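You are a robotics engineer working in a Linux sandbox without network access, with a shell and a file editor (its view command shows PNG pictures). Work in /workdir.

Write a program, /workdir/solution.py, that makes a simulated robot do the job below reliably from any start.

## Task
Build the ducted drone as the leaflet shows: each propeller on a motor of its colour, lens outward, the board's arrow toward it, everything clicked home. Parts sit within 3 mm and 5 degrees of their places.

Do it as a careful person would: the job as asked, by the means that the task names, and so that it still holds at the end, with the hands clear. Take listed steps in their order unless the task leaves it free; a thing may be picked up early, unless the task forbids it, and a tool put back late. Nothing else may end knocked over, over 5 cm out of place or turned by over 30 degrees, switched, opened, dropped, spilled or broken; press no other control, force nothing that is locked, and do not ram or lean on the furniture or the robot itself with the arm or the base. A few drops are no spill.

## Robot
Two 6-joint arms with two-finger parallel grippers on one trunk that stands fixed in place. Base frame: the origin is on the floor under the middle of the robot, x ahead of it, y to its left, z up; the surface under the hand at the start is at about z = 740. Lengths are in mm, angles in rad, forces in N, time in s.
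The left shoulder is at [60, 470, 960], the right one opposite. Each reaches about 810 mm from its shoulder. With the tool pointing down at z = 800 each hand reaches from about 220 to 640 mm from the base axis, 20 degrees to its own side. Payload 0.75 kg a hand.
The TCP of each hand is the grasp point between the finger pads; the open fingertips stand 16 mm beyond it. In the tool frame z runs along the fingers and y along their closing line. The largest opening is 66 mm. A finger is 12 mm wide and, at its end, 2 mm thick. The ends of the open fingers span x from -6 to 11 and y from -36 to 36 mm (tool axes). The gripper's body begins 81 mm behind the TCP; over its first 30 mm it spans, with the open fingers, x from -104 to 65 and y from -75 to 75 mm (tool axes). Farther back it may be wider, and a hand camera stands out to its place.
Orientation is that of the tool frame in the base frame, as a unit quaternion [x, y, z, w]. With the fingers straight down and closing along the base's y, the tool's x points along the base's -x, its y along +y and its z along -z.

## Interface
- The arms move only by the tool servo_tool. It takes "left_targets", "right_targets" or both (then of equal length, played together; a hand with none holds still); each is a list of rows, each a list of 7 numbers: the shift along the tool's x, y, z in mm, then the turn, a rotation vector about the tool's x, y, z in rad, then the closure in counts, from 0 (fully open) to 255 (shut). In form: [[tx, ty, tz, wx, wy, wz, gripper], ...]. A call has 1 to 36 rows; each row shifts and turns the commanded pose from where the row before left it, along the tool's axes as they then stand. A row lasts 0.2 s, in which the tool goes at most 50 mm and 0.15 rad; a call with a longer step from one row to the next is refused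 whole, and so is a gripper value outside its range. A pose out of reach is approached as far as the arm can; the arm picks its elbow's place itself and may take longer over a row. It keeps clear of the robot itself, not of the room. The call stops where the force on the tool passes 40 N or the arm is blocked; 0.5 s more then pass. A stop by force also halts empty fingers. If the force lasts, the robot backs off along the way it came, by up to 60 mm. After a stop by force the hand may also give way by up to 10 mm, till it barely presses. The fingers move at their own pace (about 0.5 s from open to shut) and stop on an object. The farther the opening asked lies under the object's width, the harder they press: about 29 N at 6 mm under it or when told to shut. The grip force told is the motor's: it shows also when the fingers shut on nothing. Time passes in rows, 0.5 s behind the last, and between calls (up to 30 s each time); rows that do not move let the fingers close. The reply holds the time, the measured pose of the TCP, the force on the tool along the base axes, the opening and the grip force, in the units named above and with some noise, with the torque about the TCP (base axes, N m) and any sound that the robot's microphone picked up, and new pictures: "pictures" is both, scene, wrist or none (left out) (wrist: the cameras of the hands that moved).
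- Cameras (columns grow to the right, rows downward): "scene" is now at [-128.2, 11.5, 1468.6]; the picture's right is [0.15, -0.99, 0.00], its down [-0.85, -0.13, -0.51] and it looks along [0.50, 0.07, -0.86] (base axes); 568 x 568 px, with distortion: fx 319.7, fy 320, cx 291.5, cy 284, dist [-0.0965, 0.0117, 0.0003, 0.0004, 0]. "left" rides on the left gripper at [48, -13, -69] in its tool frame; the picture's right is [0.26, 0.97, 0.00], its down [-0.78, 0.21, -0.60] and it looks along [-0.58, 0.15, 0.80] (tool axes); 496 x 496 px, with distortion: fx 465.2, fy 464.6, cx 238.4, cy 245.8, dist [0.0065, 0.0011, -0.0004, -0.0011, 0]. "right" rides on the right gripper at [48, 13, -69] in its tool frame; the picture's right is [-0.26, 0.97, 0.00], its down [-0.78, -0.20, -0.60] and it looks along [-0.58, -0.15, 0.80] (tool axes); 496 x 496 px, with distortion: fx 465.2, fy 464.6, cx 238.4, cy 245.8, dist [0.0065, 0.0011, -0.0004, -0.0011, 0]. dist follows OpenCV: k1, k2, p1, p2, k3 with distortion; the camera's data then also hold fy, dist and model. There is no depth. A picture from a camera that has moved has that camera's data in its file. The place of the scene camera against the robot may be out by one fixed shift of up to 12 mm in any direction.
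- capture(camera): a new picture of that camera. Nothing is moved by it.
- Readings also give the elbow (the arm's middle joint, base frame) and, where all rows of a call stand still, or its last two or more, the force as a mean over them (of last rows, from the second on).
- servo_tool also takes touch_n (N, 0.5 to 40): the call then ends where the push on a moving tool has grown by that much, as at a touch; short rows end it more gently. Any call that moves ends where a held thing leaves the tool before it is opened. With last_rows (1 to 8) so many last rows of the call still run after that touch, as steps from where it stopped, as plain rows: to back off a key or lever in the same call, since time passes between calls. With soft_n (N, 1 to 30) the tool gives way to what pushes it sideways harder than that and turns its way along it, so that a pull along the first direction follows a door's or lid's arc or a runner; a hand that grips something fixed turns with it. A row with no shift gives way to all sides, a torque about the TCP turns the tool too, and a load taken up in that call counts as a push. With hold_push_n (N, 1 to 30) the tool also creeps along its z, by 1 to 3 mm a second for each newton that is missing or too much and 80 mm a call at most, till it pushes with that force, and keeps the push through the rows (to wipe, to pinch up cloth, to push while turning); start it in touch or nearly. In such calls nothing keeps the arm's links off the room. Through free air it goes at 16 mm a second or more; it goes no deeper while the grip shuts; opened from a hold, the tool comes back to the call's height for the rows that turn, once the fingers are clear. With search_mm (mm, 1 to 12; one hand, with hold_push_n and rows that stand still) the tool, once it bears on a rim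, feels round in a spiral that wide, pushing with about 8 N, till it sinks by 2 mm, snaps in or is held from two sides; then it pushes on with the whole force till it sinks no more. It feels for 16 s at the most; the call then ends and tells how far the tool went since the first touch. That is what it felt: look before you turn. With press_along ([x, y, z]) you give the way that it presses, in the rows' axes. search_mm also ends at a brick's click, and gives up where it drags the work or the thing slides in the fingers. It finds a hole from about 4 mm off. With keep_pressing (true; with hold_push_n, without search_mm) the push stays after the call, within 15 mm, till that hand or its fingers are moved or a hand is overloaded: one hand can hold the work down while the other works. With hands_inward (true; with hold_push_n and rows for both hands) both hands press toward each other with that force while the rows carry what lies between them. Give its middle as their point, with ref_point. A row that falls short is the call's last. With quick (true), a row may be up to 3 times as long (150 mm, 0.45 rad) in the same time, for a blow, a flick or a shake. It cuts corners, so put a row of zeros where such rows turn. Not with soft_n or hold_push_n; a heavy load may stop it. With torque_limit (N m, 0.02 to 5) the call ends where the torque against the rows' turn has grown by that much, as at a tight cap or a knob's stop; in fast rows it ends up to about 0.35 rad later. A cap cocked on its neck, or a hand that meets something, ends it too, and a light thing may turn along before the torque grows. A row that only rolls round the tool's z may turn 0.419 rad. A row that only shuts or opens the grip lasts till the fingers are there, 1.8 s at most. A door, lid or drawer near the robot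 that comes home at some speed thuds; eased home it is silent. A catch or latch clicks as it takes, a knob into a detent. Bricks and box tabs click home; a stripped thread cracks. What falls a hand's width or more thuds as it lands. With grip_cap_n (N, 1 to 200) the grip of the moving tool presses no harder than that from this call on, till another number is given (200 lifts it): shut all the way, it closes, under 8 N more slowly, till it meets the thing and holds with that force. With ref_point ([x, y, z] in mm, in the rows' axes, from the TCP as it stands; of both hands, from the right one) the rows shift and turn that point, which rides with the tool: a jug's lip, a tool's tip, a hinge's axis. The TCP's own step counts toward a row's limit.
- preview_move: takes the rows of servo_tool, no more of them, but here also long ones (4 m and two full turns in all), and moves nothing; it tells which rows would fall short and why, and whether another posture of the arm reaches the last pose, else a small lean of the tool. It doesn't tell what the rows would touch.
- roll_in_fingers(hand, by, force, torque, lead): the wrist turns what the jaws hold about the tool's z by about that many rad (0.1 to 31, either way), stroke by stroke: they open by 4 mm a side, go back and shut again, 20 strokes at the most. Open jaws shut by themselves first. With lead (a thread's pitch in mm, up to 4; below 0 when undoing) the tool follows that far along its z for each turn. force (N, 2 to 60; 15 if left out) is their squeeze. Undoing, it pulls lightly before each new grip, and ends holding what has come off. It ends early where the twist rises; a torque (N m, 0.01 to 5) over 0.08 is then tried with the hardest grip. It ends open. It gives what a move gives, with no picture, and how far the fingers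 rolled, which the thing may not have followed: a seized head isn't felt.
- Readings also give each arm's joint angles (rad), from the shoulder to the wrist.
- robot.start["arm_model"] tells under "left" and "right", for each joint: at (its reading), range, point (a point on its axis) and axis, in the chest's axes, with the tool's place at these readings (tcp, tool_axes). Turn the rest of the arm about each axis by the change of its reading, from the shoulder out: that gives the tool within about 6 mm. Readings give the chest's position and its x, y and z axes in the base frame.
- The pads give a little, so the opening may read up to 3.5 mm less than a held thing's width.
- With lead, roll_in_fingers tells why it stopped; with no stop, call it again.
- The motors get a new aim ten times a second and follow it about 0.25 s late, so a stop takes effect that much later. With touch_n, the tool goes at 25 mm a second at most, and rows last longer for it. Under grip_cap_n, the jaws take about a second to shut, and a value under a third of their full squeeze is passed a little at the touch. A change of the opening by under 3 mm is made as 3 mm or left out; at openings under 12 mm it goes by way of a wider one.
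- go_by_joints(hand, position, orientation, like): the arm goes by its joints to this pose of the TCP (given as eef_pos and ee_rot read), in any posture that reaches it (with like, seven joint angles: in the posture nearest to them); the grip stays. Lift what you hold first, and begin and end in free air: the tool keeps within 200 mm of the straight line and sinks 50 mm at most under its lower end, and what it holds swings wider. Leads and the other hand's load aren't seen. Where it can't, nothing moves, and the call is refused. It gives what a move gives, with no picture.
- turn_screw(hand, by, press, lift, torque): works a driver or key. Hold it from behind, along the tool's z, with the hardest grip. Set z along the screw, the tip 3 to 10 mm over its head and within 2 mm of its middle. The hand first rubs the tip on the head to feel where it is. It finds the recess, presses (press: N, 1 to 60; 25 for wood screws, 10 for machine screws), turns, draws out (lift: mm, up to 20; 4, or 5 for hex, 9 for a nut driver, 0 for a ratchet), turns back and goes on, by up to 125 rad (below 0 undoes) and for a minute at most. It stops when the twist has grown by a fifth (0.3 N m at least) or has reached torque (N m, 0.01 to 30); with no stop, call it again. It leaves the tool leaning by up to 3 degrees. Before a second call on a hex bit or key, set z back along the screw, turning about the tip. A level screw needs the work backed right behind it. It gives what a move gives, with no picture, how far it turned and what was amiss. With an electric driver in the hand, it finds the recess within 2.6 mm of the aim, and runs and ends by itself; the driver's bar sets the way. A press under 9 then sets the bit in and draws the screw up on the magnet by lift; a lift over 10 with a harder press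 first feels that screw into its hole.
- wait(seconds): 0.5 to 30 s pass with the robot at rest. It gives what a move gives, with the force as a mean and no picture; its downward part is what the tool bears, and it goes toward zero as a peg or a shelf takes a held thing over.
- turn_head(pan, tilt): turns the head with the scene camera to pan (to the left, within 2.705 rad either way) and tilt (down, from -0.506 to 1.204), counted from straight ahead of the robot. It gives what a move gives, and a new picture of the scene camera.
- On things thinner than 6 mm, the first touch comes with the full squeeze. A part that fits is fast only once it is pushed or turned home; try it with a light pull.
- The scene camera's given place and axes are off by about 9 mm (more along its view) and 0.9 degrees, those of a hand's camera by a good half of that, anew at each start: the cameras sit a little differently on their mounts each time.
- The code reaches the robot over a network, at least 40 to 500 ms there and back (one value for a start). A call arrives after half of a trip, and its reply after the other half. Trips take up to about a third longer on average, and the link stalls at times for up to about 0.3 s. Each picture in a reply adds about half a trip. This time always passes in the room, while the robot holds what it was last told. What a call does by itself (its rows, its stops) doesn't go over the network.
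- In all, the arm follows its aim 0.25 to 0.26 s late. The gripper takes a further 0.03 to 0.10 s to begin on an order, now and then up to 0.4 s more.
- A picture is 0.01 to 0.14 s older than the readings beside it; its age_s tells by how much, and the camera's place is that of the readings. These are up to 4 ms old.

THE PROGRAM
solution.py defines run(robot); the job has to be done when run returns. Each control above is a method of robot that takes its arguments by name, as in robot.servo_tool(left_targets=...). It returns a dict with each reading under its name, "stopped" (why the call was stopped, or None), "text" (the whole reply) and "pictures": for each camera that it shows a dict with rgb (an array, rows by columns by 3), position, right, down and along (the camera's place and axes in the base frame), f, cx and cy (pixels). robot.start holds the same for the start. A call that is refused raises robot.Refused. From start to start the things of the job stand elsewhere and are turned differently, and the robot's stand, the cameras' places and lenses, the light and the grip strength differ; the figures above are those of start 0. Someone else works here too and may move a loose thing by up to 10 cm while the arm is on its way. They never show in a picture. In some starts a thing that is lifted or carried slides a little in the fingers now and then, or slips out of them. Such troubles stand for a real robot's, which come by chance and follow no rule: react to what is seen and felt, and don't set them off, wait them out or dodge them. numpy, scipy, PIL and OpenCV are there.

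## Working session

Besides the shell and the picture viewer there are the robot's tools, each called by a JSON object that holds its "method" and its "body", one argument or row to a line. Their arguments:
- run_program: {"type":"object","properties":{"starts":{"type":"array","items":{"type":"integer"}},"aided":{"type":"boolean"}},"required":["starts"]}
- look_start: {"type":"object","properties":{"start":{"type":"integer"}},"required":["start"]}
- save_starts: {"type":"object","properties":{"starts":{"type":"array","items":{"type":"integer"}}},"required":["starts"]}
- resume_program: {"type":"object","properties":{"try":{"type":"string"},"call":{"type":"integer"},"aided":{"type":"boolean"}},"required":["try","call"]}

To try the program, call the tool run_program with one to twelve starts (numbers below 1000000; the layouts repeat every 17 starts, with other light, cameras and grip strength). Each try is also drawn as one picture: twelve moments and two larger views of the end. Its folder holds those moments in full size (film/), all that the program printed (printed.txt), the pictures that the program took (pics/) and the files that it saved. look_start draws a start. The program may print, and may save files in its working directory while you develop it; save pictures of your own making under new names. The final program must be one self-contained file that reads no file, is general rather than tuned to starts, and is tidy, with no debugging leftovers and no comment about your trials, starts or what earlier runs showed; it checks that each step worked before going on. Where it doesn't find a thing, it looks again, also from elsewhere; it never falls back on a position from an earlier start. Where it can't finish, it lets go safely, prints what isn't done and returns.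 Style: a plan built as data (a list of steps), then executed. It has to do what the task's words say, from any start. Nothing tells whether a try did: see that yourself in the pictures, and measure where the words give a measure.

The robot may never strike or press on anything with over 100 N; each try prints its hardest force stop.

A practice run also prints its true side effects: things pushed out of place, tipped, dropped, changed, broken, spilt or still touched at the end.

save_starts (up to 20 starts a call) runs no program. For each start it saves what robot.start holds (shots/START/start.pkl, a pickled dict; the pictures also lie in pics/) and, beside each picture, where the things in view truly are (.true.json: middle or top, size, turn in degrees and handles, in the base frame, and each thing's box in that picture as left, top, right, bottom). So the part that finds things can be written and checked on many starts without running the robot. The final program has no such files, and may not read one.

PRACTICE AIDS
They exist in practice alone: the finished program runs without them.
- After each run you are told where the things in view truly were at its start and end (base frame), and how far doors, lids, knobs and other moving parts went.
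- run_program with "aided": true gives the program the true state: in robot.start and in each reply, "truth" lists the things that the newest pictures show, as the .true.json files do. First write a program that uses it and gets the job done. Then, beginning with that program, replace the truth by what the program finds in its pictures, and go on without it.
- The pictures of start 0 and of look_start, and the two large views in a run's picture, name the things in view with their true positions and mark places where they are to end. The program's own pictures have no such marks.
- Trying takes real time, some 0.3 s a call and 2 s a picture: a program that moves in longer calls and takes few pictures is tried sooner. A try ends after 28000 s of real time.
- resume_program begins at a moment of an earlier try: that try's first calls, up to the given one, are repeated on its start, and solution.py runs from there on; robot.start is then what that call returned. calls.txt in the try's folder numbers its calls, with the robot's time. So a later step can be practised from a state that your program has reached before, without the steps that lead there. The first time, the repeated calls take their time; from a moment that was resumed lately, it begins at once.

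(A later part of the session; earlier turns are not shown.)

```bash
cd /workdir; cat src/g_skills.py src/h_job.py
```

```text
# ====================================================================== skills
# A part's pose on the chassis, the height over it at which the part begins to enter, the turns in degrees in which it
# fits, whether it has a catch, and the heights that it is lowered to one after the other, lined up anew for each.
# A part that rests on its catch lies less than LOOSE mm too high.
Seat = namedtuple('Seat', 'pose entry turns clicks stages', defaults=[(0,)])
LOOSE = 7.0


class Hands:
    """What the two hands can do: look, take, hand over, put down and press in."""

    def __init__(self, robot):
        self.world = World(robot)
        self.chooser = Chooser(self.world)

    def other(self, arm):
        return self.world.left if arm is self.world.right else self.world.right

    # ---- getting about
    @staticmethod
    def home(arm):
        """Where a hand waits, out of the other's way and of the scene camera's view."""
        return pointing_down((290, np.copysign(500, arm.shoulder[1]), 990), 0, 0)

    @staticmethod
    def above(arm, tip, height):
        """The pose straight over this one, as near to a height as the arm can take it; none if it is that high."""
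        for rise in np.arange(height - tip[2, 3], 5, -10):
            if arm.allows(arm.solve(raised(tip, rise))):
                return [raised(tip, rise)]
        return []

    def park(self, arm):
        if length((arm.tip - self.home(arm))[:3, 3]) > 60:
            arm.move(*self.above(arm, arm.tip, TABLE + 130), self.home(arm))

    def travel(self, arm, goal, alone=True):
        """Go to a pose over everything on the way, and take a picture there. A load is carried low and slowly."""
        if alone:
            self.park(self.other(arm))
        if arm.astray:
            note('ASTRAY', arm.side)  # dev
            arm.move(*self.above(arm, arm.tip, TABLE + 90) or [arm.tip], speed=15)
            arm.jump(arm.tip)
        start, load, way = arm.tip, self.world.held(arm), []
        if (np.abs(twist(goal @ inv(start), start[:3, 3])) > (0.2, 0.2, 0.2, 20, 20, 500)).any():
            height = self.chooser.clear_height(load, start, goal) if load else TABLE + 115
            way = self.above(arm, start, height) + self.above(arm, goal, height)
        arm.move(*way, goal, speed=28 if load else 40, still=1, look=True)

    # ---- looking
    def overview(self, pan=0.0):
        """Take a scene picture with the hands out of the way."""
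        for arm in self.world.arms:
            self.park(arm)
        self.world.head.look(pan, 0.95)

    def view(self, point, distance=190):
        """Turn the camera of the nearer empty hand on a point, and check what is known against its picture."""
        world = self.world
        for arm in sorted(world.empty_arms(), key=lambda arm: length(point - arm.shoulder)):
            tip = self.chooser.viewpoint(arm, point, distance)
            if tip is not None:
                arm.ask_gap(66)
                self.travel(arm, tip)
                world.track(arm, arm.fingers, ())
                for thing in world.known():
                    if thing.holder is None and arm.sees(thing.middle, -thing.kind.radius):
                        world.track(arm, thing, [(2, 25)] if thing in world.trays else ())
                return arm
        return None

    def found_by(self, eye, thing, near):
        return eye is not None and self.world.search(eye, thing, self.world.spots(eye, thing, near)[:3])

    def found_from_overview(self, thing):
        """Find a big thing in the scene picture, or a small one by a hand's camera where its colour shows there."""
        world = self.world
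        if (thing.kind.blob > 40 or thing is world.chassis) and self.found_by(world.head, thing, thing.last):
            return True
        for spot in world.spots(world.head, thing, thing.last):
            if any(arm.sees(spot, 90) and self.found_by(arm, thing, spot) for arm in world.arms):
                return True
            if self.found_by(self.view(spot), thing, spot):
                return True
        return False

    def locate(self, thing):
        """Find a thing whose place is not known: in the newest pictures, from the head, then all over the table."""
        eyes = [arm for arm in self.world.arms if arm.sees(thing.last, -200)]
        if thing.guess is not None or any(self.found_by(eye, thing, thing.last) for eye in eyes):
            return
        for pan in 0.0, np.copysign(0.5, thing.last[1]):
            self.overview(pan)
            if self.found_from_overview(thing):
                return
        points = [np.array([x, y, TABLE]) for x in (300, 460, 620) for y in range(-480, 481, 160)]
        for point in [thing.last] + sorted(points, key=lambda point: length(point - thing.last))[:10]:
            if self.found_by(self.view(point, 230), thing, point):
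                return
        thing.upset = True
        raise Setback(f'the {thing.name} is nowhere to be seen')

    def see(self, arm, *things):
        """Refine the poses of things from the arm's newest picture; a loose one that does not show is lost."""
        for thing in things:
            if self.world.track(arm, thing) is False:
                if thing.holder is None:
                    thing.lose()
                raise Setback(f'the {thing.name} is not where it was')

    def align(self, arm, goal, point, slack, things, rounds=3):
        """Correct and look till the hand is at goal(), which follows what is seen."""
        for _ in range(rounds):
            if np.abs(twist(goal() @ inv(arm.tip), point()) / np.diag(slack) ** 0.5).max() < 1:
                return
            arm.trim(goal, point(), slack)
            arm.look()
            self.see(arm, *things)
            note('  align', twist(goal() @ inv(arm.tip), point()) * DEG)  # dev

    # ---- taking and putting down
    def grip(self, arm, thing, grasp):
        """Bring the open fingers round a thing, from above or, if the other hand holds it, head on, and shut them."""
        def tip(distance=0.0):
            goal = thing.pose @ grasp.tip
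            return goal @ flat(z=-distance) if thing.holder else raised(goal, distance)

        def check():
            self.see(arm, thing)
            if thing.kind is not CHASSIS and self.world.tell_turn(arm, thing):
                raise Setback(f'the {thing.name} lies another way round')

        thing.tried.append(grasp)
        arm.ask_gap(66)
        self.travel(arm, tip(65), alone=thing.holder is None)
        self.world.track(arm, arm.fingers, ())
        check()
        arm.move(tip(28), speed=15, still=1, look=True)
        check()
        thing.upset = True
        arm.ask_gap(grasp.gap)
        arm.trim(lambda: tip(28), tip(28)[:3, 3], spread(3, (2, 2, 5)))
        arm.move(tip(2), speed=7, still=1, look=True)
        self.see(arm, thing)
        self.align(arm, tip, lambda: tip()[:3, 3], spread(2.5, 1.5), [thing], 2)
        arm.set_gap(0, look=grasp.skew > 0)
        note('grip', thing.name, 'gap', arm.gap, 'off', twist(inv(tip()) @ arm.tip, np.zeros(3)) * DEG)  # dev
        if not grasp.fits(arm.gap):
            if thing.holder is None:
                thing.lose()
            raise Setback(f'the fingers did not close on the {thing.name} as they should')
        if grasp.skew:
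            self.world.allow_move(thing, grasp.skew / 2, 3)
            self.world.track(arm, thing)

    @staticmethod
    def own(arm, thing, grasp):
        """From now on the thing goes with this hand, whose fingers have centred it."""
        aside = (inv(arm.tip) @ thing.pose @ grasp.tip)[1, 3]
        thing.put(arm.tip @ flat(y=-aside) @ inv(arm.tip) @ thing.pose, spread((2, 2, 3), (1, 0.5, 1)), arm)
        arm.grasp = grasp

    def pick(self, arm, thing, grasp):
        """Grip a thing, lift it and see that it has come along, and that the chassis has not."""
        chassis = self.world.chassis
        self.grip(arm, thing, grasp)
        start, touching = arm.tip, chassis.guess is not None and chassis.distance(apply(thing.pose, thing.cloud)) < 4
        self.own(arm, thing, grasp)
        arm.move(raised(arm.tip, 14), speed=5)
        arm.move(raised(arm.tip, 30), speed=15, still=1, look=True)
        if touching and self.world.track(arm, chassis) is False:
            arm.move(start, speed=5, trust=0, still=1)
            self.let_go(arm)
            chassis.lose()
            raise Setback(f'the chassis did not stay put when the {thing.name} was lifted off it')
        self.see(arm, thing)

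    def let_go(self, arm, gap=None):
        """Stop pressing, open the fingers a little and rise."""
        thing = self.world.held(arm)
        arm.relax()
        if thing:
            thing.put(thing.pose, spread(2, 2), source=arm)
        gap, arm.grasp = gap or release_gap(arm.grasp), None
        arm.set_gap(gap)
        arm.move(*self.above(arm, arm.tip, arm.tip[2, 3] + 30) or [arm.tip], speed=10, still=1, look=True)

    def put_down(self, arm, thing, target):
        self.travel(arm, raised(target, 25) @ inv(thing.local))
        self.world.track(arm, thing)
        arm.move(raised(target, -2) @ inv(thing.local), speed=5, trust=0, still=1)
        self.let_go(arm)
        self.see(arm, thing)

    def carry(self, thing, transfer):
        if transfer.arm is None:
            raise Setback(f'no hand can move the {thing.name}')
        self.pick(transfer.arm, thing, transfer.grasp)
        self.put_down(transfer.arm, thing, transfer.target)

    def set_aside(self, arm):
        """Put down what a hand holds, wherever there is room."""
        thing = self.world.held(arm)
        target = self.chooser.placing(thing, *self.chooser.rest_places(thing)).target
        if target is None:
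            raise Setback(f'there is no place to put the {thing.name} down')
        self.put_down(arm, thing, target)

    def withdraw(self, arm, gap):
        """Open the fingers and back them away from the other hand."""
        arm.set_gap(max(gap, arm.gap))
        way = [arm.tip @ flat(z=-distance) for distance in (50, 35, 20)]
        arm.move(next((tip for tip in way if arm.allows(arm.solve(tip))), arm.tip), speed=10)
        self.park(arm)

    def hand_over(self, thing, seats):
        """Pass a part to the other hand, which takes it by one of its proper grasps."""
        giver, taker = thing.holder, self.other(thing.holder)
        _, _, grasp, meeting = self.chooser.meeting(thing, giver, taker, seats)
        if grasp is None:
            self.set_aside(giver)
            raise Setback(f'the hands cannot pass the {thing.name} on')
        note('meeting', describe(meeting))  # dev
        self.travel(giver, meeting @ inv(thing.local))
        self.see(giver, thing)
        try:
            self.grip(taker, thing, grasp)
        except Setback:
            self.withdraw(taker, grasp.gap)
            raise
        gap, giver.grasp = release_gap(giver.grasp) + 6, None
        self.own(taker, thing, grasp)
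        self.withdraw(giver, gap)
        taker.look()
        self.see(taker, thing)

    def slide(self, transfer):
        """Take the chassis by a motor and slide it over the table."""
        arm, grasp, chassis = transfer.arm, transfer.grasp, self.world.chassis
        self.grip(arm, chassis, grasp)
        start, goal = raised(arm.tip, 3), transfer.target @ grasp.tip
        try:
            arm.move(start, raised(goal, start[2, 3] - goal[2, 3]), speed=14, still=1)
        finally:
            end = arm.tip @ inv(grasp.tip)
            doubt = spread((0.1, 0.1, 8), (5, 5, 0.3))
            chassis.put(flat(*end[:2, 3], TABLE, heading(end[:3, 0])), doubt, source=arm)
        self.let_go(arm, grasp.gap)
        self.see(arm, chassis)

    # ---- fitting
    def misfit(self, thing, seat):
        """How a part is turned and shifted from a seat of the chassis, in the seat's axes."""
        return twist(inv(self.world.chassis.pose @ seat.pose) @ thing.pose, np.zeros(3))

    def nearest(self, thing, seat):
        """The seat, turned the way that the part lies."""
        now = heading((inv(self.world.chassis.pose) @ thing.pose)[:3, 0])
        turn = now if len(seat.turns) > 2 else min(seat.turns, key=lambda turn: abs((turn - now + 180) % 360 - 180))
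        return seat._replace(pose=seat.pose @ flat(degrees=turn))

    def lies_in(self, thing, seat, height):
        """Whether a part lies in its seat, at most so high over its place."""
        off = self.misfit(thing, self.nearest(thing, seat))
        straight = length(off[:3]) < np.radians(1.5 + 1.2 * height)
        return thing.holder is None and straight and length(off[3:5]) < 3 and off[5] < height

    def clicked(self, thing):
        """Whether a click was heard, and not undone by a pop, since the work on this part began."""
        return thing.clicks is not None and self.world.clicks > thing.clicks

    def insert(self, arm, thing, seat):
        """Get a held part into its seat. The camera tells distance worst, so further tries aim nearer and farther."""
        chassis, top = self.world.chassis, seat.stages[0] + seat.entry
        self.travel(arm, chassis.pose @ raised(seat.pose, top + 28) @ inv(thing.local))
        self.see(arm, thing, chassis)
        sight = (thing.middle - arm.camera[:3, 3]) @ chassis.pose[:3, :2]
        for shift in 0, 0, 1.7, -1.7, 3.4, -3.4:
            aims = [flat(*shift * sight / length(sight), height) @ seat.pose for height in seat.stages]
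            if all(self.lower(arm, thing, seat._replace(pose=aim)) for aim in aims):
                return
            arm.move(raised(arm.tip, top + 9 - self.misfit(thing, seat)[5]), speed=5)
        self.set_aside(arm)
        raise Setback(f'the {thing.name} does not go into its seat')

    def lower(self, arm, thing, seat):
        """Line a held part up just over its seat and lower it, with a firmer push if it sticks. True if it enters."""
        world, chassis = self.world, self.world.chassis

        def tip(height):
            return chassis.pose @ raised(seat.pose, height) @ inv(thing.local)

        def poised():
            height = np.clip(self.misfit(thing, seat)[5] - seat.entry, 1.5, 8)
            return arm.tip_at(arm.swung(arm.reading_for(tip(seat.entry)), height))

        def look(touching):
            if touching:
                world.allow_move(chassis, 0.3, 0.5)
                arm.allow_flex()
            self.see(arm, thing, chassis)
            note('  went to', 0.0 if touching else seat.entry + 8.0, self.misfit(thing, seat) * DEG, arm.force)  # dev
            return self.misfit(thing, seat)

        arm.move(poised(), speed=7, still=1, look=True)
        look(False)
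        self.align(arm, poised, lambda: thing.pose[:3, 3], spread(1.2, (0.65, 0.65, 1.2)), [thing, chassis])
        drop = self.misfit(thing, seat)[5] - seat.entry + 3
        arm.follow([arm.swung(arm.q, -drop * share) for share in (0.3, 0.6, 0.8, 1)], trust=0, still=1, look=True)
        off = look(True)
        for force in 0, 0, 12, 18:
            at_mouth = off[5] > seat.entry - 2
            if at_mouth and length(off[3:5]) > (1.5 if force else 2.2):
                break
            if at_mouth and force:
                arm.press(thing.middle, force, still=1, look=True)
            else:
                arm.move(tip(off[5] - 5 if at_mouth else -1), speed=3, trust=0, still=1, look=True)
            before, off = off, look(True)
            depth = seat.entry - off[5]
            entered = depth > 1.5 and length(off[3:5]) < min(0.7 * depth, 3)
            at_catch = off[5] < 6.5 and before[5] - off[5] < 1
            if self.clicked(thing) or (entered and (off[5] < 2.5 or at_catch)):
                return True
        return False

    def press(self, arm, point, forces):
        """Press harder and harder till a click is heard."""
        clicks = arm.clicks
        for force in forces:
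            if arm.clicks == clicks and length(arm.force) < 33 and not arm.stopped:
                arm.press(point, force, still=1)
                note('  pressed', force, arm.tip[:3, 3], arm.force, arm.gap)  # dev

    def push_home(self, thing, seat=None):
        """Press a part with the empty fingers: one that lies loose in this seat, or one that is mounted."""
        chassis = self.world.chassis
        _, arm, push, _ = self.chooser.pushing(thing)
        if arm is None:
            raise Setback(f'no hand can press on the {thing.name}')

        def tip(height):
            return raised(thing.pose @ push.tip, height)

        thing.tried.append(push)
        arm.ask_gap(66)
        self.travel(arm, tip(45))
        self.see(arm, chassis)
        if seat:
            self.see(arm, thing)
            if not self.lies_in(thing, seat, LOOSE):
                raise Setback(f'the {thing.name} lies beside its seat')
        arm.ask_gap(push.gap)
        arm.move(tip(16), speed=8, still=1)
        arm.trim(lambda: tip(16), tip(16)[:3, 3], spread(2.5, (1.3, 1.3, 5)))
        arm.move(tip(-2), speed=4, trust=0, still=1)
        self.press(arm, arm.tip[:3, 3], (7,) if seat and not seat.clicks else (11, 17, 23, 29))
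        self.let_go(arm, np.clip(push.gap, 20, 58))
        self.world.allow_move(thing, 0.5, 1)
        self.world.allow_move(chassis, 0.5, 1)


# ====================================================================== the job
class Builder(Hands):
    """The steps of the job. Each can be begun again after a setback."""

    def survey(self):
        """Find the trays, the chassis and as many of the parts as show."""
        world = self.world
        for arm in world.arms:
            world.calibrate(arm)
            arm.jump(self.home(arm))
        self.overview()
        world.measure_edge()
        parts_tray, duct_tray = world.trays
        blue = world.spots(world.head, world.things['duct 1'], duct_tray.last)
        duct_tray.last = np.median(blue or [duct_tray.last], axis=0)
        for thing in duct_tray, world.chassis, parts_tray:
            if not self.found_from_overview(thing):
                self.locate(thing)
        for thing in world.things.values():
            if thing.guess is None:
                thing.last = (duct_tray if thing.kind is DUCT else parts_tray).middle
                self.found_from_overview(thing)
        world.orient_tray()

    def place_chassis(self):
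        """Slide the chassis to where both hands can work on it, if that is worth the while."""
        chassis = self.world.chassis
        self.locate(chassis)
        transfer, gain, blockers, swept = self.chooser.workplace()
        if gain > 15:
            for thing in blockers:
                self.carry(thing, self.chooser.clearing(thing, swept))
            self.slide(transfer)
        chassis.last = chassis.middle

    def seats(self, seat):
        """The poses in which a part may end."""
        return self.world.chassis.pose @ np.array([seat.pose @ flat(degrees=turn) for turn in seat.turns])

    def fetch(self, thing, seat):
        """Get a part into a hand, after moving it or a neighbour to a better place if need be."""
        taking = self.chooser.taking(thing, self.seats(seat))
        note('taking', thing.name, taking.cost, taking.arm and taking.arm.side)  # dev
        if taking.cost > 60:
            first, move = self.chooser.preparation(thing, self.seats(seat))
            note('  prepare', first.name, move.cost, move.arm and describe(move.target))  # dev
            if move.cost < taking.cost:
                self.carry(first, move)
                taking = self.chooser.taking(thing, self.seats(seat))
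        if taking.arm is None:
            self.view(thing.middle, 150)
            thing.lose()
            raise Setback(f'no hand can take the {thing.name}')
        self.pick(taking.arm, thing, taking.grasp)

    def fit(self, name, seat):
        """Take a part, put it into its seat, press it home and check it."""
        world = self.world
        thing, chassis = world.things[name], world.chassis
        for arm in world.arms:
            if world.held(arm) not in (None, thing):
                self.set_aside(arm)
        if chassis.guess is None or length((chassis.middle - chassis.last)[:2]) > 25:
            self.place_chassis()
        self.locate(thing)
        lies_in = self.lies_in(thing, seat, LOOSE)
        if thing.clicks is None or not lies_in:
            thing.clicks = max(world.clicks, world.clicks_due)
        if not lies_in:
            if thing.holder is None:
                self.fetch(thing, seat)
            if thing.holder.grasp not in thing.kind.grasps:
                self.hand_over(thing, self.seats(seat))
            arm = thing.holder
            target = self.chooser.placing(thing, self.seats(seat)).target
            if target is None:
                self.set_aside(arm)
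                raise Setback(f'the hand cannot take the {name} to its seat as it holds it')
            self.insert(arm, thing, seat._replace(pose=inv(chassis.pose) @ target))
            if not self.clicked(thing):
                self.press(arm, thing.middle, (11, 17, 23) if seat.clicks and thing.kind is not DUCT else (7,))
            self.let_go(arm)
        if (seat.clicks or lies_in) and not self.clicked(thing):
            self.push_home(thing, seat)
        self.check(thing, seat)
        for other in world.loosened():
            if seat.clicks and not self.clicked(thing):
                self.push_home(other)
        if seat.clicks and not self.clicked(thing):
            raise Setback(f'the {name} did not click')
        world.mount(thing, self.nearest(thing, seat).pose)

    def check(self, thing, seat):
        """See that a part is in its seat, in the picture taken on letting go or else in a better one."""
        world, height = self.world, 3.5 if seat.clicks else 2
        if self.clicked(thing):
            thing.put(world.chassis.pose @ self.nearest(thing, seat).pose, spread((1, 1, 4), 1), source=world.chassis)
        for arm in world.arms:
            if (arm.sees(thing.middle, 40) and world.track(arm, world.chassis) and world.track(arm, thing)
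                    and self.lies_in(thing, seat, height)):
                note('  checked', self.misfit(thing, self.nearest(thing, seat)) * DEG)  # dev
                return
        world.allow_move(thing, 1, 1)
        self.see(self.view(thing.middle, 150), world.chassis, thing)
        note('  checked again', self.misfit(thing, self.nearest(thing, seat)) * DEG)  # dev
        if not self.lies_in(thing, seat, height):
            raise Setback(f'the {thing.name} is not in its seat')

    def recover(self):
        """After a setback: find out what the hands still hold, and lift them clear."""
        for arm in self.world.arms:
            arm.look()
            thing = self.world.held(arm)
            if thing and not arm.grasp.fits(arm.gap):
                thing.lose()
                thing = arm.grasp = None
            if thing and self.clicked(thing):
                self.let_go(arm)
            if thing is None and arm.closure == 255:
                arm.relax()
                arm.set_gap(min(arm.gap + 12, 66))
            arm.move(*self.above(arm, arm.tip, TABLE + 70) or [arm.tip], speed=8, still=1, look=True)

    def clear_hands(self):
        """Put down what the hands still hold and take them away from the work."""
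        for arm in self.world.arms:
            if self.world.held(arm):
                with contextlib.suppress(Setback):
                    self.locate(self.world.chassis)
                self.set_aside(arm)
            self.park(arm)

    def attempt(self, title, action, arguments):
        """Carry out a step, beginning it again after each setback, now and then empty-handed. True if it is done."""
        note('STEP', title, 'time %.0f' % (CALLS[-1][2]['time'] if CALLS else 0))  # dev
        for number in range(ATTEMPTS):
            try:
                if number:
                    self.recover()
                if number in (3, 6):
                    self.clear_hands()
                action(self, *arguments)
                return True
            except Exception as trouble:
                note('SETBACK', trouble, '' if isinstance(trouble, Setback) else traceback.format_exc())  # dev
                print(len(CALLS), end=' ')  # dev
                print(f'Setback on the way to {title}: {trouble}')
        return False


ATTEMPTS = 8
PROPELLER_NAMES = 'pink propeller 1', 'green propeller 1', 'green propeller 2', 'pink propeller 2'
PLAN = [
    ('look over the table', Builder.survey, ()),
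    ('slide the chassis within easy reach', Builder.place_chassis, ()),
    ('fit the flight board', Builder.fit, ('flight board', Seat(flat(z=DECK), 11, (0,), False))),
    ('fit the nose camera', Builder.fit, ('nose camera', Seat(flat(NOSE, z=DECK), 5.2, (0,), True))),
    ('fit the canopy', Builder.fit, ('canopy', Seat(flat(z=DECK), 11, ENDS, True))),
    ('fit the antenna', Builder.fit, ('antenna', Seat(flat(TAIL, z=DECK), 9, ROUND, True))),
    *[(f'fit {name}', Builder.fit, (name, Seat(flat(*motor, BELL_TOP), 7, ROUND, True)))
      for name, motor in zip(PROPELLER_NAMES, MOTORS)],
    *[(f'fit duct {n}', Builder.fit, (f'duct {n}', Seat(flat(*motor, DECK), 6, ROUND, True, (14, 0))))
      for n, motor in enumerate(MOTORS, 1)],
    ('fit the battery', Builder.fit, ('battery', Seat(flat(z=POCKET), 7.2, ENDS, True))),
]


def run(robot):
    """Carry out the plan step by step, as far as it goes, and tell what is left undone."""
    builder, steps = Builder(robot), list(PLAN)
    OPT['b'] = builder  # dev
    while steps and builder.attempt(*steps[0]):
        steps.pop(0)
    builder.attempt('clear the hands', Builder.clear_hands, ())
    print('Not done: ' + '; '.join(title for title, _, _ in steps) if steps else 'The drone is built.')
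```

```bash
cd /workdir; cat src/d_robot.py; ls runs | tail -30; cat t31.py; cat rp.py
```

```text
# ====================================================================== the robot
class Filter:
    """A Kalman filter over named groups of six small unknowns."""

    def __init__(self):
        self.slots, self.x, self.P = {}, np.zeros(0), np.zeros((0, 0))

    def __getitem__(self, key):
        return self.x[self.slots[key]]

    def reset(self, key, covariance, terms=()):
        """Start a group anew, with the errors of these terms and a doubt of its own."""
        if key not in self.slots:
            self.slots[key] = slice(len(self.x), len(self.x) + 6)
            self.x, self.P = np.pad(self.x, (0, 6)), np.pad(self.P, (0, 6))
        self.x[self.slots[key]] = 0
        self.recast(key, terms)
        self.loosen(key, covariance)

    def recast(self, key, terms):
        """Let the error of a group be the sum of these terms."""
        slot, H = self.slots[key], self.rows(terms)
        self.P[slot] = H @ self.P
        self.P[:, slot] = self.P @ H.T

    def loosen(self, key, covariance, keep=1.0):
        """Keep a share of what is known of a group, and add to its doubt."""
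        slot = self.slots[key]
        self.x[slot] *= keep
        self.P[slot] *= keep
        self.P[:, slot] *= keep
        self.P[slot, slot] += covariance

    def rows(self, terms):
        """The slopes of some groups, laid out over all unknowns."""
        H = np.zeros((6, len(self.x)))
        for key, slopes in terms:
            H[:, self.slots[key]] += slopes
        return H

    def update(self, H, noise, info, residual):
        """Take in a fit that was made under this filter's prior; residual() tells how far it lies from the estimate."""
        S = H @ self.P @ H.T + noise
        gain, left_over = self.P @ H.T @ np.linalg.inv(S), noise @ np.linalg.solve(S, residual())
        for _ in range(3):
            self.x += gain @ (residual() - left_over)
        across = H @ self.P
        self.P -= across.T @ np.linalg.solve(np.eye(6) + info @ S, info) @ across
        self.P = (self.P + self.P.T) / 2


class Thing:
    """A thing whose pose is estimated: in the base frame, in the hand that holds it, or on the base it is mounted to.

    last is where to begin looking for it, confirmed tells that it was seen again since it was found, tried lists the
    grasps used on it, upset tells that it may have fallen over, and clicks is how many clicks had been heard before it
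    was fitted.
    """

    def __init__(self, name, kind, beliefs):
        self.name, self.kind, self.beliefs = name, kind, beliefs
        self.mesh, self.cloud = kind.mesh, kind.mesh.cloud()
        self.holder = self.guess = self.base = self.clicks = None
        self.last, self.confirmed, self.tried, self.upset = AHEAD, False, [], False

    def lose(self):
        """Forget the pose, but keep where to begin looking."""
        if self.confirmed:
            self.last = np.r_[self.middle[:2], TABLE]
        self.holder, self.guess, self.confirmed = None, None, False

    def put(self, T, doubt, holder=None, source=None):
        """Start anew from a pose in the base frame; doubt is given in the holder's axes.

        source is the hand or thing that the pose was reckoned from, whose errors across the table it shares.
        """
        terms = source.slopes(apply(T, self.kind.middle)) if source else []
        self.holder, self.guess = holder, T if holder is None else inv(holder.tip) @ T
        self.beliefs.reset(self.name, doubt, [(key, np.diag([0, 0, 1, 1, 1, 0]) @ slopes) for key, slopes in terms])

    @property
    def local(self):
        """The pose in the frame of the hand that holds it, else in the base frame."""
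        return nudge(self.beliefs[self.name], apply(self.guess, self.kind.middle)) @ self.guess

    @property
    def pose(self):
        if self.base:
            return self.base.pose @ self.guess
        return self.local if self.holder is None else self.holder.tip @ self.local

    @property
    def middle(self):
        return apply(self.pose, self.kind.middle)

    def distance(self, points):
        """How near the nearest of these points is."""
        return spatial.KDTree(apply(self.pose, self.cloud)).query(points)[0].min()

    def slopes(self, point):
        """How the thing turns round a point and shifts with each group of unknowns."""
        if self.holder is None:
            return [(self.name, lever(np.eye(3), self.middle, point))]
        return [(self.name, lever(self.holder.tip[:3, :3], self.middle, point))] + self.holder.slopes(point)


class Head:
    """The scene camera."""

    def __init__(self, robot, beliefs):
        self.robot, self.beliefs, self.picture, self.angles = robot, beliefs, None, None

    def look(self, pan, tilt):
        if self.angles == (pan, tilt):
            reply = self.robot.capture(camera='scene')
        else:
            reply, self.angles = self.robot.turn_head(pan=pan, tilt=tilt), (pan, tilt)
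            self.beliefs.reset('head', spread(0.8, 10))
        self.picture = Picture(reply['pictures']['scene'], self.picture and self.picture.white)

    @property
    def camera(self):
        return self.picture.pose @ nudge(self.beliefs['head'])

    def camera_slopes(self, point):
        return [('head', lever(self.camera[:3, :3], self.camera[:3, 3], point))]


HAND_BALLS = np.array([(x, side * y, z, radius) for side in (1, -1) for x, y, z, radius in
                       ((0, 30, -16, 32), (-4, 38, -60, 46), (32, 28, -106, 40), (-109, 42, -110, 10))])
BASE_FRONT, BASE_TOP = 162.0, 825.0


def base_room(tips):
    """How far a hand at these poses stays from the robot's own base."""
    centres = tips[..., :3, :3] @ HAND_BALLS[:, :3].T + tips[..., :3, 3:]
    ahead, over = centres[..., 0, :] - BASE_FRONT, centres[..., 2, :] - BASE_TOP
    distance = np.where((ahead > 0) & (over > 0), np.hypot(ahead, over), np.maximum(ahead, over))
    return (distance - HAND_BALLS[:, 3]).min(-1)


class Arm:
    """One arm. Its joints are waist, shoulder, elbow, roll, wrist and twist; q holds their readings."""

    ELBOW, FOREARM, HAND, TIP = np.array([59.55, 0, 300]), 300.0, 199.7, flat(2.5, 0, 16)
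    LOW, HIGH = np.array([-2.6, -1.0, 0.4, -2.8, 0.25, -2.9]), np.array([2.6, 1.19, 2.6, 2.8, 2.1, 2.9])
    STIFFNESS = np.array([150, 265, 227, 40, 100, 20]) * 1e3
    SLACK, SCATTER = np.array([1, 7, 4, 1, 3, 1]) / 1000, np.array([1.6, 4, 5, 2.5, 4.5, 3]) / 1000
    DRIFT = spread(0.35, 1.0)

    def __init__(self, robot, side, beliefs):
        self.robot, self.side, self.beliefs, start = robot, side, beliefs, robot.start
        self.shoulder = np.add(start['arm_model'][side]['point'][1], (0, 0, start['chest position'][2]))
        self.signs = np.array([-1, 1, 1, -1, 1, -1] if side == 'left' else [1] * 6)
        self.read(start)
        self.picture = Picture(start['pictures'][side])
        self.picture.fresh = False
        self.mount = inv(self.forward(self.q)[0] @ self.TIP) @ self.picture.pose
        self.aim, self.closure, self.grasp, self.clicks, self.pops = self.forward(self.q)[0], 0, None, 0, []
        self.way, self.learned, self.astray = np.ones(6), {1: np.zeros(6), -1: np.zeros(6)}, False
        beliefs.reset(side + ' joints', np.diag(np.radians([1, 1, 1, 2, 2, 4]) ** 2))
        beliefs.reset(side + ' tool', spread(0.7, 2))
        beliefs.reset(side + ' drift', self.DRIFT)
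        beliefs.reset(side + ' mount', spread(0.35, (3.5, 3.5, 8)))
        self.fingers = Thing(side + ' fingers', FINGERS, beliefs)
        self.fingers.put(self.tip, spread(0.05, 0.05), self)

    # ---- kinematics
    def forward(self, q):
        """The TCP's pose at these joint angles, and its turn and shift for each joint's turn."""
        waist = rz(q[0])
        upper = waist @ ry(q[1])
        fore = upper @ ry(q[2] - np.pi / 2)
        rolled = fore @ rx(q[3])
        hand = rolled @ ry(q[4])
        elbow = self.shoulder + upper @ self.ELBOW
        wrist = elbow + fore[:, 0] * self.FOREARM
        tcp = wrist + hand[:, 0] * self.HAND
        axes = np.array([UP, waist[:, 1], waist[:, 1], fore[:, 0], rolled[:, 1], hand[:, 0]])
        arms = tcp - np.array([self.shoulder, self.shoulder, elbow, wrist, wrist, wrist])
        return pose(hand @ rx(q[5]) @ ry(np.pi / 2), tcp), np.vstack([axes.T, np.cross(axes, arms).T])

    def inverse(self, tcp):
        """Joint angles for one TCP pose or a stack of them; NaN where it is too far."""
        x, y, z = np.moveaxis(tcp[..., :3, 3] - self.HAND * tcp[..., :3, 2] - self.shoulder, -1, 0)
        out, upper, fore = np.hypot(x, y), length(self.ELBOW), self.FOREARM
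        far, bend = np.hypot(out, z), np.arctan2(self.ELBOW[0], self.ELBOW[2])
        far = np.where((far < upper + fore - 0.5) & (far > 50), far, np.nan)
        waist = np.arctan2(y, x)
        shoulder = np.arctan2(out, z) - np.arccos((upper ** 2 + far ** 2 - fore ** 2) / (2 * upper * far)) - bend
        elbow = np.pi - np.arccos((upper ** 2 + fore ** 2 - far ** 2) / (2 * upper * fore)) + bend
        c, s, cp, sp = np.cos(waist), np.sin(waist), np.sin(shoulder + elbow), -np.cos(shoulder + elbow)
        axes = np.stack([c * cp, s * cp, -sp, -s, c, 0 * c, c * sp, s * sp, cp], -1).reshape(np.shape(c) + (3, 3))
        M = axes @ tcp[..., :3, :3]
        return np.stack([waist, shoulder, elbow, np.arctan2(M[..., 1, 2], -M[..., 2, 2]),
                         np.arccos(np.clip(M[..., 0, 2], -1, 1)), np.arctan2(M[..., 0, 1], -M[..., 0, 0])], -1)

    @property
    def extra(self):
        """From the TCP as read to the fingertips as they truly stand."""
        return self.TIP @ nudge(self.beliefs[self.side + ' tool'] + self.beliefs[self.side + ' drift'])

    def tip_at(self, q):
        return self.forward(q + self.beliefs[self.side + ' joints'])[0] @ self.extra

    def solve(self, tip):
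        """The readings at which the fingertips truly have this pose."""
        return self.inverse(tip @ inv(self.extra)) - self.beliefs[self.side + ' joints']

    def allows(self, q):
        return ((q > self.LOW) & (q < self.HIGH)).all(-1)

    def reading_for(self, tip):
        q = self.solve(tip)
        if not self.allows(q):
            raise Setback(f'the {self.side} arm cannot reach')
        return q

    def strain(self, tips):
        """How awkward poses are for the arm: 0 if easy, infinite if it can't take them."""
        q, room = self.solve(tips), base_room(raised(tips, -15))
        near = np.clip(1 - np.minimum(q - self.LOW, self.HIGH - q) / (0.3, 0.2, 0.3, 0.5, 0.25, 0.5), 0, 1)
        stretched = np.clip(0.85 - q[..., 2], 0, None) ** 2 * 200
        cost = 30 * (near ** 2).sum(-1) + stretched + np.abs(q[..., 5]) + np.clip(30 - room, 0, None) ** 2 / 12
        return np.where(self.allows(q) & (room > 8), cost, np.inf)

    @property
    def tip(self):
        return self.tip_at(self.q)

    @property
    def camera(self):
        return self.tip @ self.mount @ nudge(self.beliefs[self.side + ' mount'])

    def slopes(self, point):
        """How the hand turns round a point and shifts with each group of unknowns."""
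        tcp, jacobian = self.forward(self.q + self.beliefs[self.side + ' joints'])
        tip = tcp @ self.extra
        local = lever(tip[:3, :3], tip[:3, 3], point)
        return [(self.side + ' joints', lever(np.eye(3), tcp[:3, 3], point) @ jacobian),
                (self.side + ' tool', local), (self.side + ' drift', local)]

    def allow_flex(self):
        """Allow for the arm giving under a load where its readings do not show it."""
        self.beliefs.loosen(self.side + ' drift', spread(0.25, 1.0))

    def allow_error(self, mm):
        """Allow for the joints' readings being out by more than was thought."""
        self.beliefs.loosen(self.side + ' joints', np.eye(6) * (mm / 700) ** 2)

    def sees(self, point, margin):
        return self.picture.fresh and self.picture.shows(apply(inv(self.camera), point), margin)

    def swung(self, q, rise):
        """The readings at which the shoulder alone has raised the hand by so much."""
        return q + np.eye(6)[1] * rise / self.forward(q)[1][5, 1]

    def camera_slopes(self, point):
        camera = self.camera
        return self.slopes(point) + [(self.side + ' mount', lever(camera[:3, :3], camera[:3, 3], point))]

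    # ---- readings
    def read(self, reply):
        """Take in a reply; the TCP's position sharpens the rounded joint angles."""
        q = np.array(reply[self.side + '_joint angles'])[[0, 1, 3, 4, 5, 6]] * self.signs
        tcp, jacobian = self.forward(q)
        told = pose(Rotation.from_quat(reply[self.side + '_ee_rot']).as_matrix(), reply[self.side + '_eef_pos'])
        weights = np.repeat([1000, 12], 3)
        rows = np.vstack([weights[:, None] * jacobian, 2000 * np.eye(6)])
        errors = np.r_[weights * twist(told @ inv(tcp), tcp[:3, 3]), np.zeros(6)]
        self.q = q + np.linalg.lstsq(rows, errors, rcond=None)[0]
        self.gap = reply[self.side + '_grip_width']
        self.stopped = reply['stopped'] or next((key for key in reply if 'out of reach' in key), None)
        self.force = np.array(reply[self.side + '_ft_force'])

    def take(self, reply):
        """Take in the readings, sounds and picture that a move gave."""
        before = self.q
        self.read(reply)
        keep = np.exp(-length(self.q - before) / 0.7 - 0.003)
        self.beliefs.loosen(self.side + ' drift', (1 - keep ** 2) * self.DRIFT, keep)
        heard = str(reply.get('heard'))
        self.clicks += heard.count('snap') + heard.count('click') - heard.count('pop')
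        if 'pop' in heard:
            self.pops.append(self.tip[:3, 3])
        self.picture.fresh = self.side in reply.get('pictures', {})
        if self.picture.fresh:
            self.picture = Picture(reply['pictures'][self.side], self.picture.white)
            self.picture.fresh = True
        self.fingers.mesh = fingers_shape(self.gap)
        if self.stopped:
            self.aim, self.astray = self.forward(self.q)[0], True

    # ---- moves
    def lag(self, q, way):
        """How far each joint comes to rest from its aim after turning the given way (-1 to 1)."""
        load = np.sin(q[1] + 0.2) + 0.7 * np.sin(q[1] + q[2])
        rising = np.array([-3, 4, -1, -4, -8, -5]) / 1000 + self.learned[1]
        falling = np.array([3, 12 + 21 * load, 17, 4, 4, 5]) / 1000 + self.learned[-1]
        return falling + (rising - falling) * (1 + way) / 2

    def send(self, aims, still=0, look=False, **limits):
        """Lead the motors' aim through these joint angles, a row for each."""
        rows = []
        for q in aims:
            start, end = self.aim, self.forward(q)[0]
            turn, shift = rotvec(start[:3, :3].T @ end[:3, :3]), end[:3, 3] - start[:3, 3]
            n = int(max(length(turn) / 0.148, length(shift) / 49)) + 1
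            rows += [[*((start[:3, :3] @ rot(turn * i / n)).T @ shift / n), *(turn / n)] for i in range(n)]
            self.aim = end
        rows = [[*map(float, row), self.closure] for row in rows + [[0] * 6] * still]
        while rows:
            pictures = 'wrist' if look and len(rows) <= 36 else 'none'
            self.take(self.robot.servo_tool(**{self.side + '_targets': rows[:36]}, pictures=pictures, **limits))
            rows = [] if self.stopped else rows[36:]

    def follow(self, path, trust=0.4, **options):
        """Move through these joint readings, leading each joint by its lag, and learn the lag anew.

        A joint that is to stay has its aim drawn back a little, so that it does not slip on.
        """
        start, way = self.q, np.zeros(6)
        idle, aims = self.inverse(self.aim) - self.way * self.SLACK, []
        for i, q in enumerate(path):
            ahead = path[min(i + 1, len(path) - 1)] - (path[i - 2] if i > 1 else start)
            way = np.where(np.abs(ahead) > 0.001, np.sign(ahead), way)
            aims.append(np.where(way == 0, idle + q - start, q - self.lag(q, way)))
        self.send(aims, **options)
        self.way = way
        self.astray |= trust > 0 and np.abs(self.q - path[-1]).max() > 0.035
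        for sign in 1, -1:
            surprise = np.clip(self.q - path[-1], -0.012, 0.012) * (way == sign) * (not self.stopped)
            self.learned[sign] = np.clip(self.learned[sign] + trust * surprise, -0.015, 0.015)

    def route(self, start, goal, speed):
        """Joint readings from start to the pose goal, a row apart, with the fingertips on a straight line."""
        end, origin = self.reading_for(goal), self.tip_at(start)[:3, 3]
        rows = max(length(goal[:3, 3] - origin) / speed, np.abs(end - start).max() / 0.12)
        time = np.linspace(0, 1, int(1.25 * rows + 2.5) + 1)[1:]
        share = 0.5 * time + 0.25 * (1 - np.cos(np.pi * time))
        blended = start + share[:, None] * (end - start)
        tips = np.array([self.tip_at(q) for q in blended])
        tips[:, :3, 3] = origin + share[:, None] * (goal[:3, 3] - origin)
        lifts = np.arange(0, 90, 5)
        tips[:-1, 2, 3] += lifts[np.argmax([base_room(raised(tips[:-1], lift)) > 5 for lift in lifts], axis=0)]
        straight = self.solve(tips)
        smooth = self.allows(straight[len(share) // 4:]).all() and np.abs(straight - blended).max() < 0.6
        return list(straight if smooth else blended)

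    def move(self, *goals, speed=40.0, **options):
        """Go through these poses in free air."""
        path = [self.q]
        for goal in goals:
            path += self.route(path[-1], goal, speed)
        self.follow(path[1:], **options)
        if self.stopped:
            raise Setback(f'the {self.side} arm was stopped: {self.stopped}')

    def trim(self, goal, point, slack, tries=5):
        """Bring the hand nearer to goal() with those joints that promise most; slack is the spread allowed at point."""
        weights = np.diag(slack) ** -0.5
        for _ in range(tries):
            error = weights * twist(goal() @ inv(self.tip), point)
            if np.abs(error).max() < 1:
                return
            jacobian, options = weights[:, None] * self.slopes(point)[0][1], []
            for used in list(itertools.product((0, 1), repeat=6))[1:]:
                J = jacobian * used
                step = np.linalg.solve(J.T @ J + 300 * np.eye(6), J.T @ error)
                left_over = ((error - J @ step) ** 2).sum() + ((J * self.SCATTER) ** 2).sum() / 3
                options.append((left_over + 99 * (np.abs(step).max() < 0.002), step))
            step = min(options, key=lambda option: option[0])[1]
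            q0, w0 = self.q, self.way  # dev
            self.follow([self.q + step * 0.6, self.q + step], trust=0.5, still=1)
            note('   trim', error / weights * DEG, 'way', w0.astype(int), 'ask', np.round(1000 * step, 1), 'got', np.round(1000 * (self.q - q0), 1))  # dev

    def press(self, point, force, rows=4, **options):
        """Press straight down on a point by leading each joint as far as its softness asks."""
        lead = self.slopes(point)[0][1][5] * -force / self.STIFFNESS
        start = self.inverse(self.aim)
        end = np.where(np.abs(lead) > 0.003, self.q + lead - self.lag(self.q, np.sign(lead)), start)
        self.send([start + (end - start) * (i + 1) / rows for i in range(rows)], **options)

    def relax(self):
        """Stop pressing, without a move."""
        self.send([self.q - self.lag(self.q, 0)])
        self.way = np.zeros(6)

    def look(self):
        self.send([], still=1, look=True)

    def ask_gap(self, gap):
        """Set the opening that the fingers take during the next rows."""
        self.closure = int(np.clip(round(255 * (1 - gap / 66)), 0, 255))

    def set_gap(self, gap, **options):
        self.ask_gap(gap)
        self.send([], still=3, **options)

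    def jump(self, tip):
        """Go to a pose by the joints, which also makes the motors' aim known."""
        q = self.solve(tip)
        aim = self.forward(q - self.lag(q, 0))[0]
        reply = self.robot.go_by_joints(hand=self.side, position=aim[:3, 3].tolist(),
                                        orientation=Rotation.from_matrix(aim[:3, :3]).as_quat().tolist(),
                                        like=np.insert(q * self.signs, 2, 0).tolist())
        self.aim, self.astray, self.way = aim, False, np.zeros(6)
        self.take(reply)


028_start107
028_start108
028_start109
028_start94
028_start98
029_start105
030_start110
030_start111
030_start112
030_start113
030_start114
030_start115
030_start116
030_start117
030_start118
030_start119
030_start120
030_start121
031_start122
031_start123
031_start124
031_start125
031_start126
031_start127
031_start128
031_start129
031_start130
031_start131
031_start132
031_start135
import rp,replay,sys,numpy as np
name,call=sys.argv[1],int(sys.argv[2])
S=rp.load(name,len(sys.argv)<4); R=replay.Replay(name,call)
upd=S.Filter.update
def update(self,H,noise,info,residual):
    before={s:self[s+' joints'].copy() for s in('left','right')}
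    upd(self,H,noise,info,residual)
    for s in before:
        d=(self[s+' joints']-before[s])*57.3
        if np.abs(d).max()>0.25: print(len(S.CALLS),s,S.DEBUG['thing'].name,'share %.2f odd %.1f'%(S.DEBUG['result'].share,S.DEBUG['odd']),self[s+' joints']*57.3,'+-',np.sqrt(np.diag(self.P)[self.slots[s+' joints']])[:3]*57.3)
S.Filter.update=update
try: S.run(R)
except replay.Done: pass
"""Replays a run with the code that it ran (or the current one) and keeps the beliefs at chosen calls."""
import replay,sys,types,numpy as np,cv2
def load(name,own=True):
    if not own: return replay.module('/tmp/main_dev.py')
    f=replay.folder(name)+'/solution.py'; m=types.ModuleType('sol'); sys.modules['sol']=m; exec(compile(open(f).read(),f,'exec'),m.__dict__); return m
def upto(name,call,own=True,draw=False,hook=None):
    S=load(name,own); S.OPT['draw']=draw; R=replay.Replay(name,call)
    if hook:
        reply=R.reply
        def wrapped(i): hook(S,i); return reply(i)
        R.reply=wrapped
    try: S.run(R)
    except replay.Done: pass
    return S,S.OPT['b']
def overlay(S,eye,meshes,centre=None,half=80,size=600,marks=(),cam=None,pic=None):
    p=pic or eye.picture; view=S.inv(eye.camera if cam is None else cam)
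    c=p.size/2 if centre is None else p.project(S.apply(view,centre)); half=int(half); x0,y0=np.clip((c-half).astype(int),0,p.size-2*half); k=size/(2*half)
    img=cv2.resize(np.clip(255*(p.rgb[y0:y0+2*half,x0:x0+2*half]/255)**0.65,0,255).astype(np.uint8),(size,size),interpolation=cv2.INTER_CUBIC)
    P=lambda q: tuple(np.round(((q-(x0,y0)+0.5)*k-0.5)*16).astype(int))
    for m in meshes:
        m=m.moved(view); front=(m.heights<0)[m.sides]
        sharp=(m.normals[m.sides[:,0]]*m.normals[m.sides[:,1]]).sum(1)<0.6
        for a,b in m.points[m.edges[(front[:,0]!=front[:,1])|(front.all(1)&sharp)]]:
            if min(a[2],b[2])>10: cv2.line(img,P(p.project(a)),P(p.project(b)),(0,255,255),1,cv2.LINE_AA,4)
    for q in marks: cv2.circle(img,P(p.project(S.apply(view,q))),32,(255,0,0),-1,cv2.LINE_AA,4)
    return img
```

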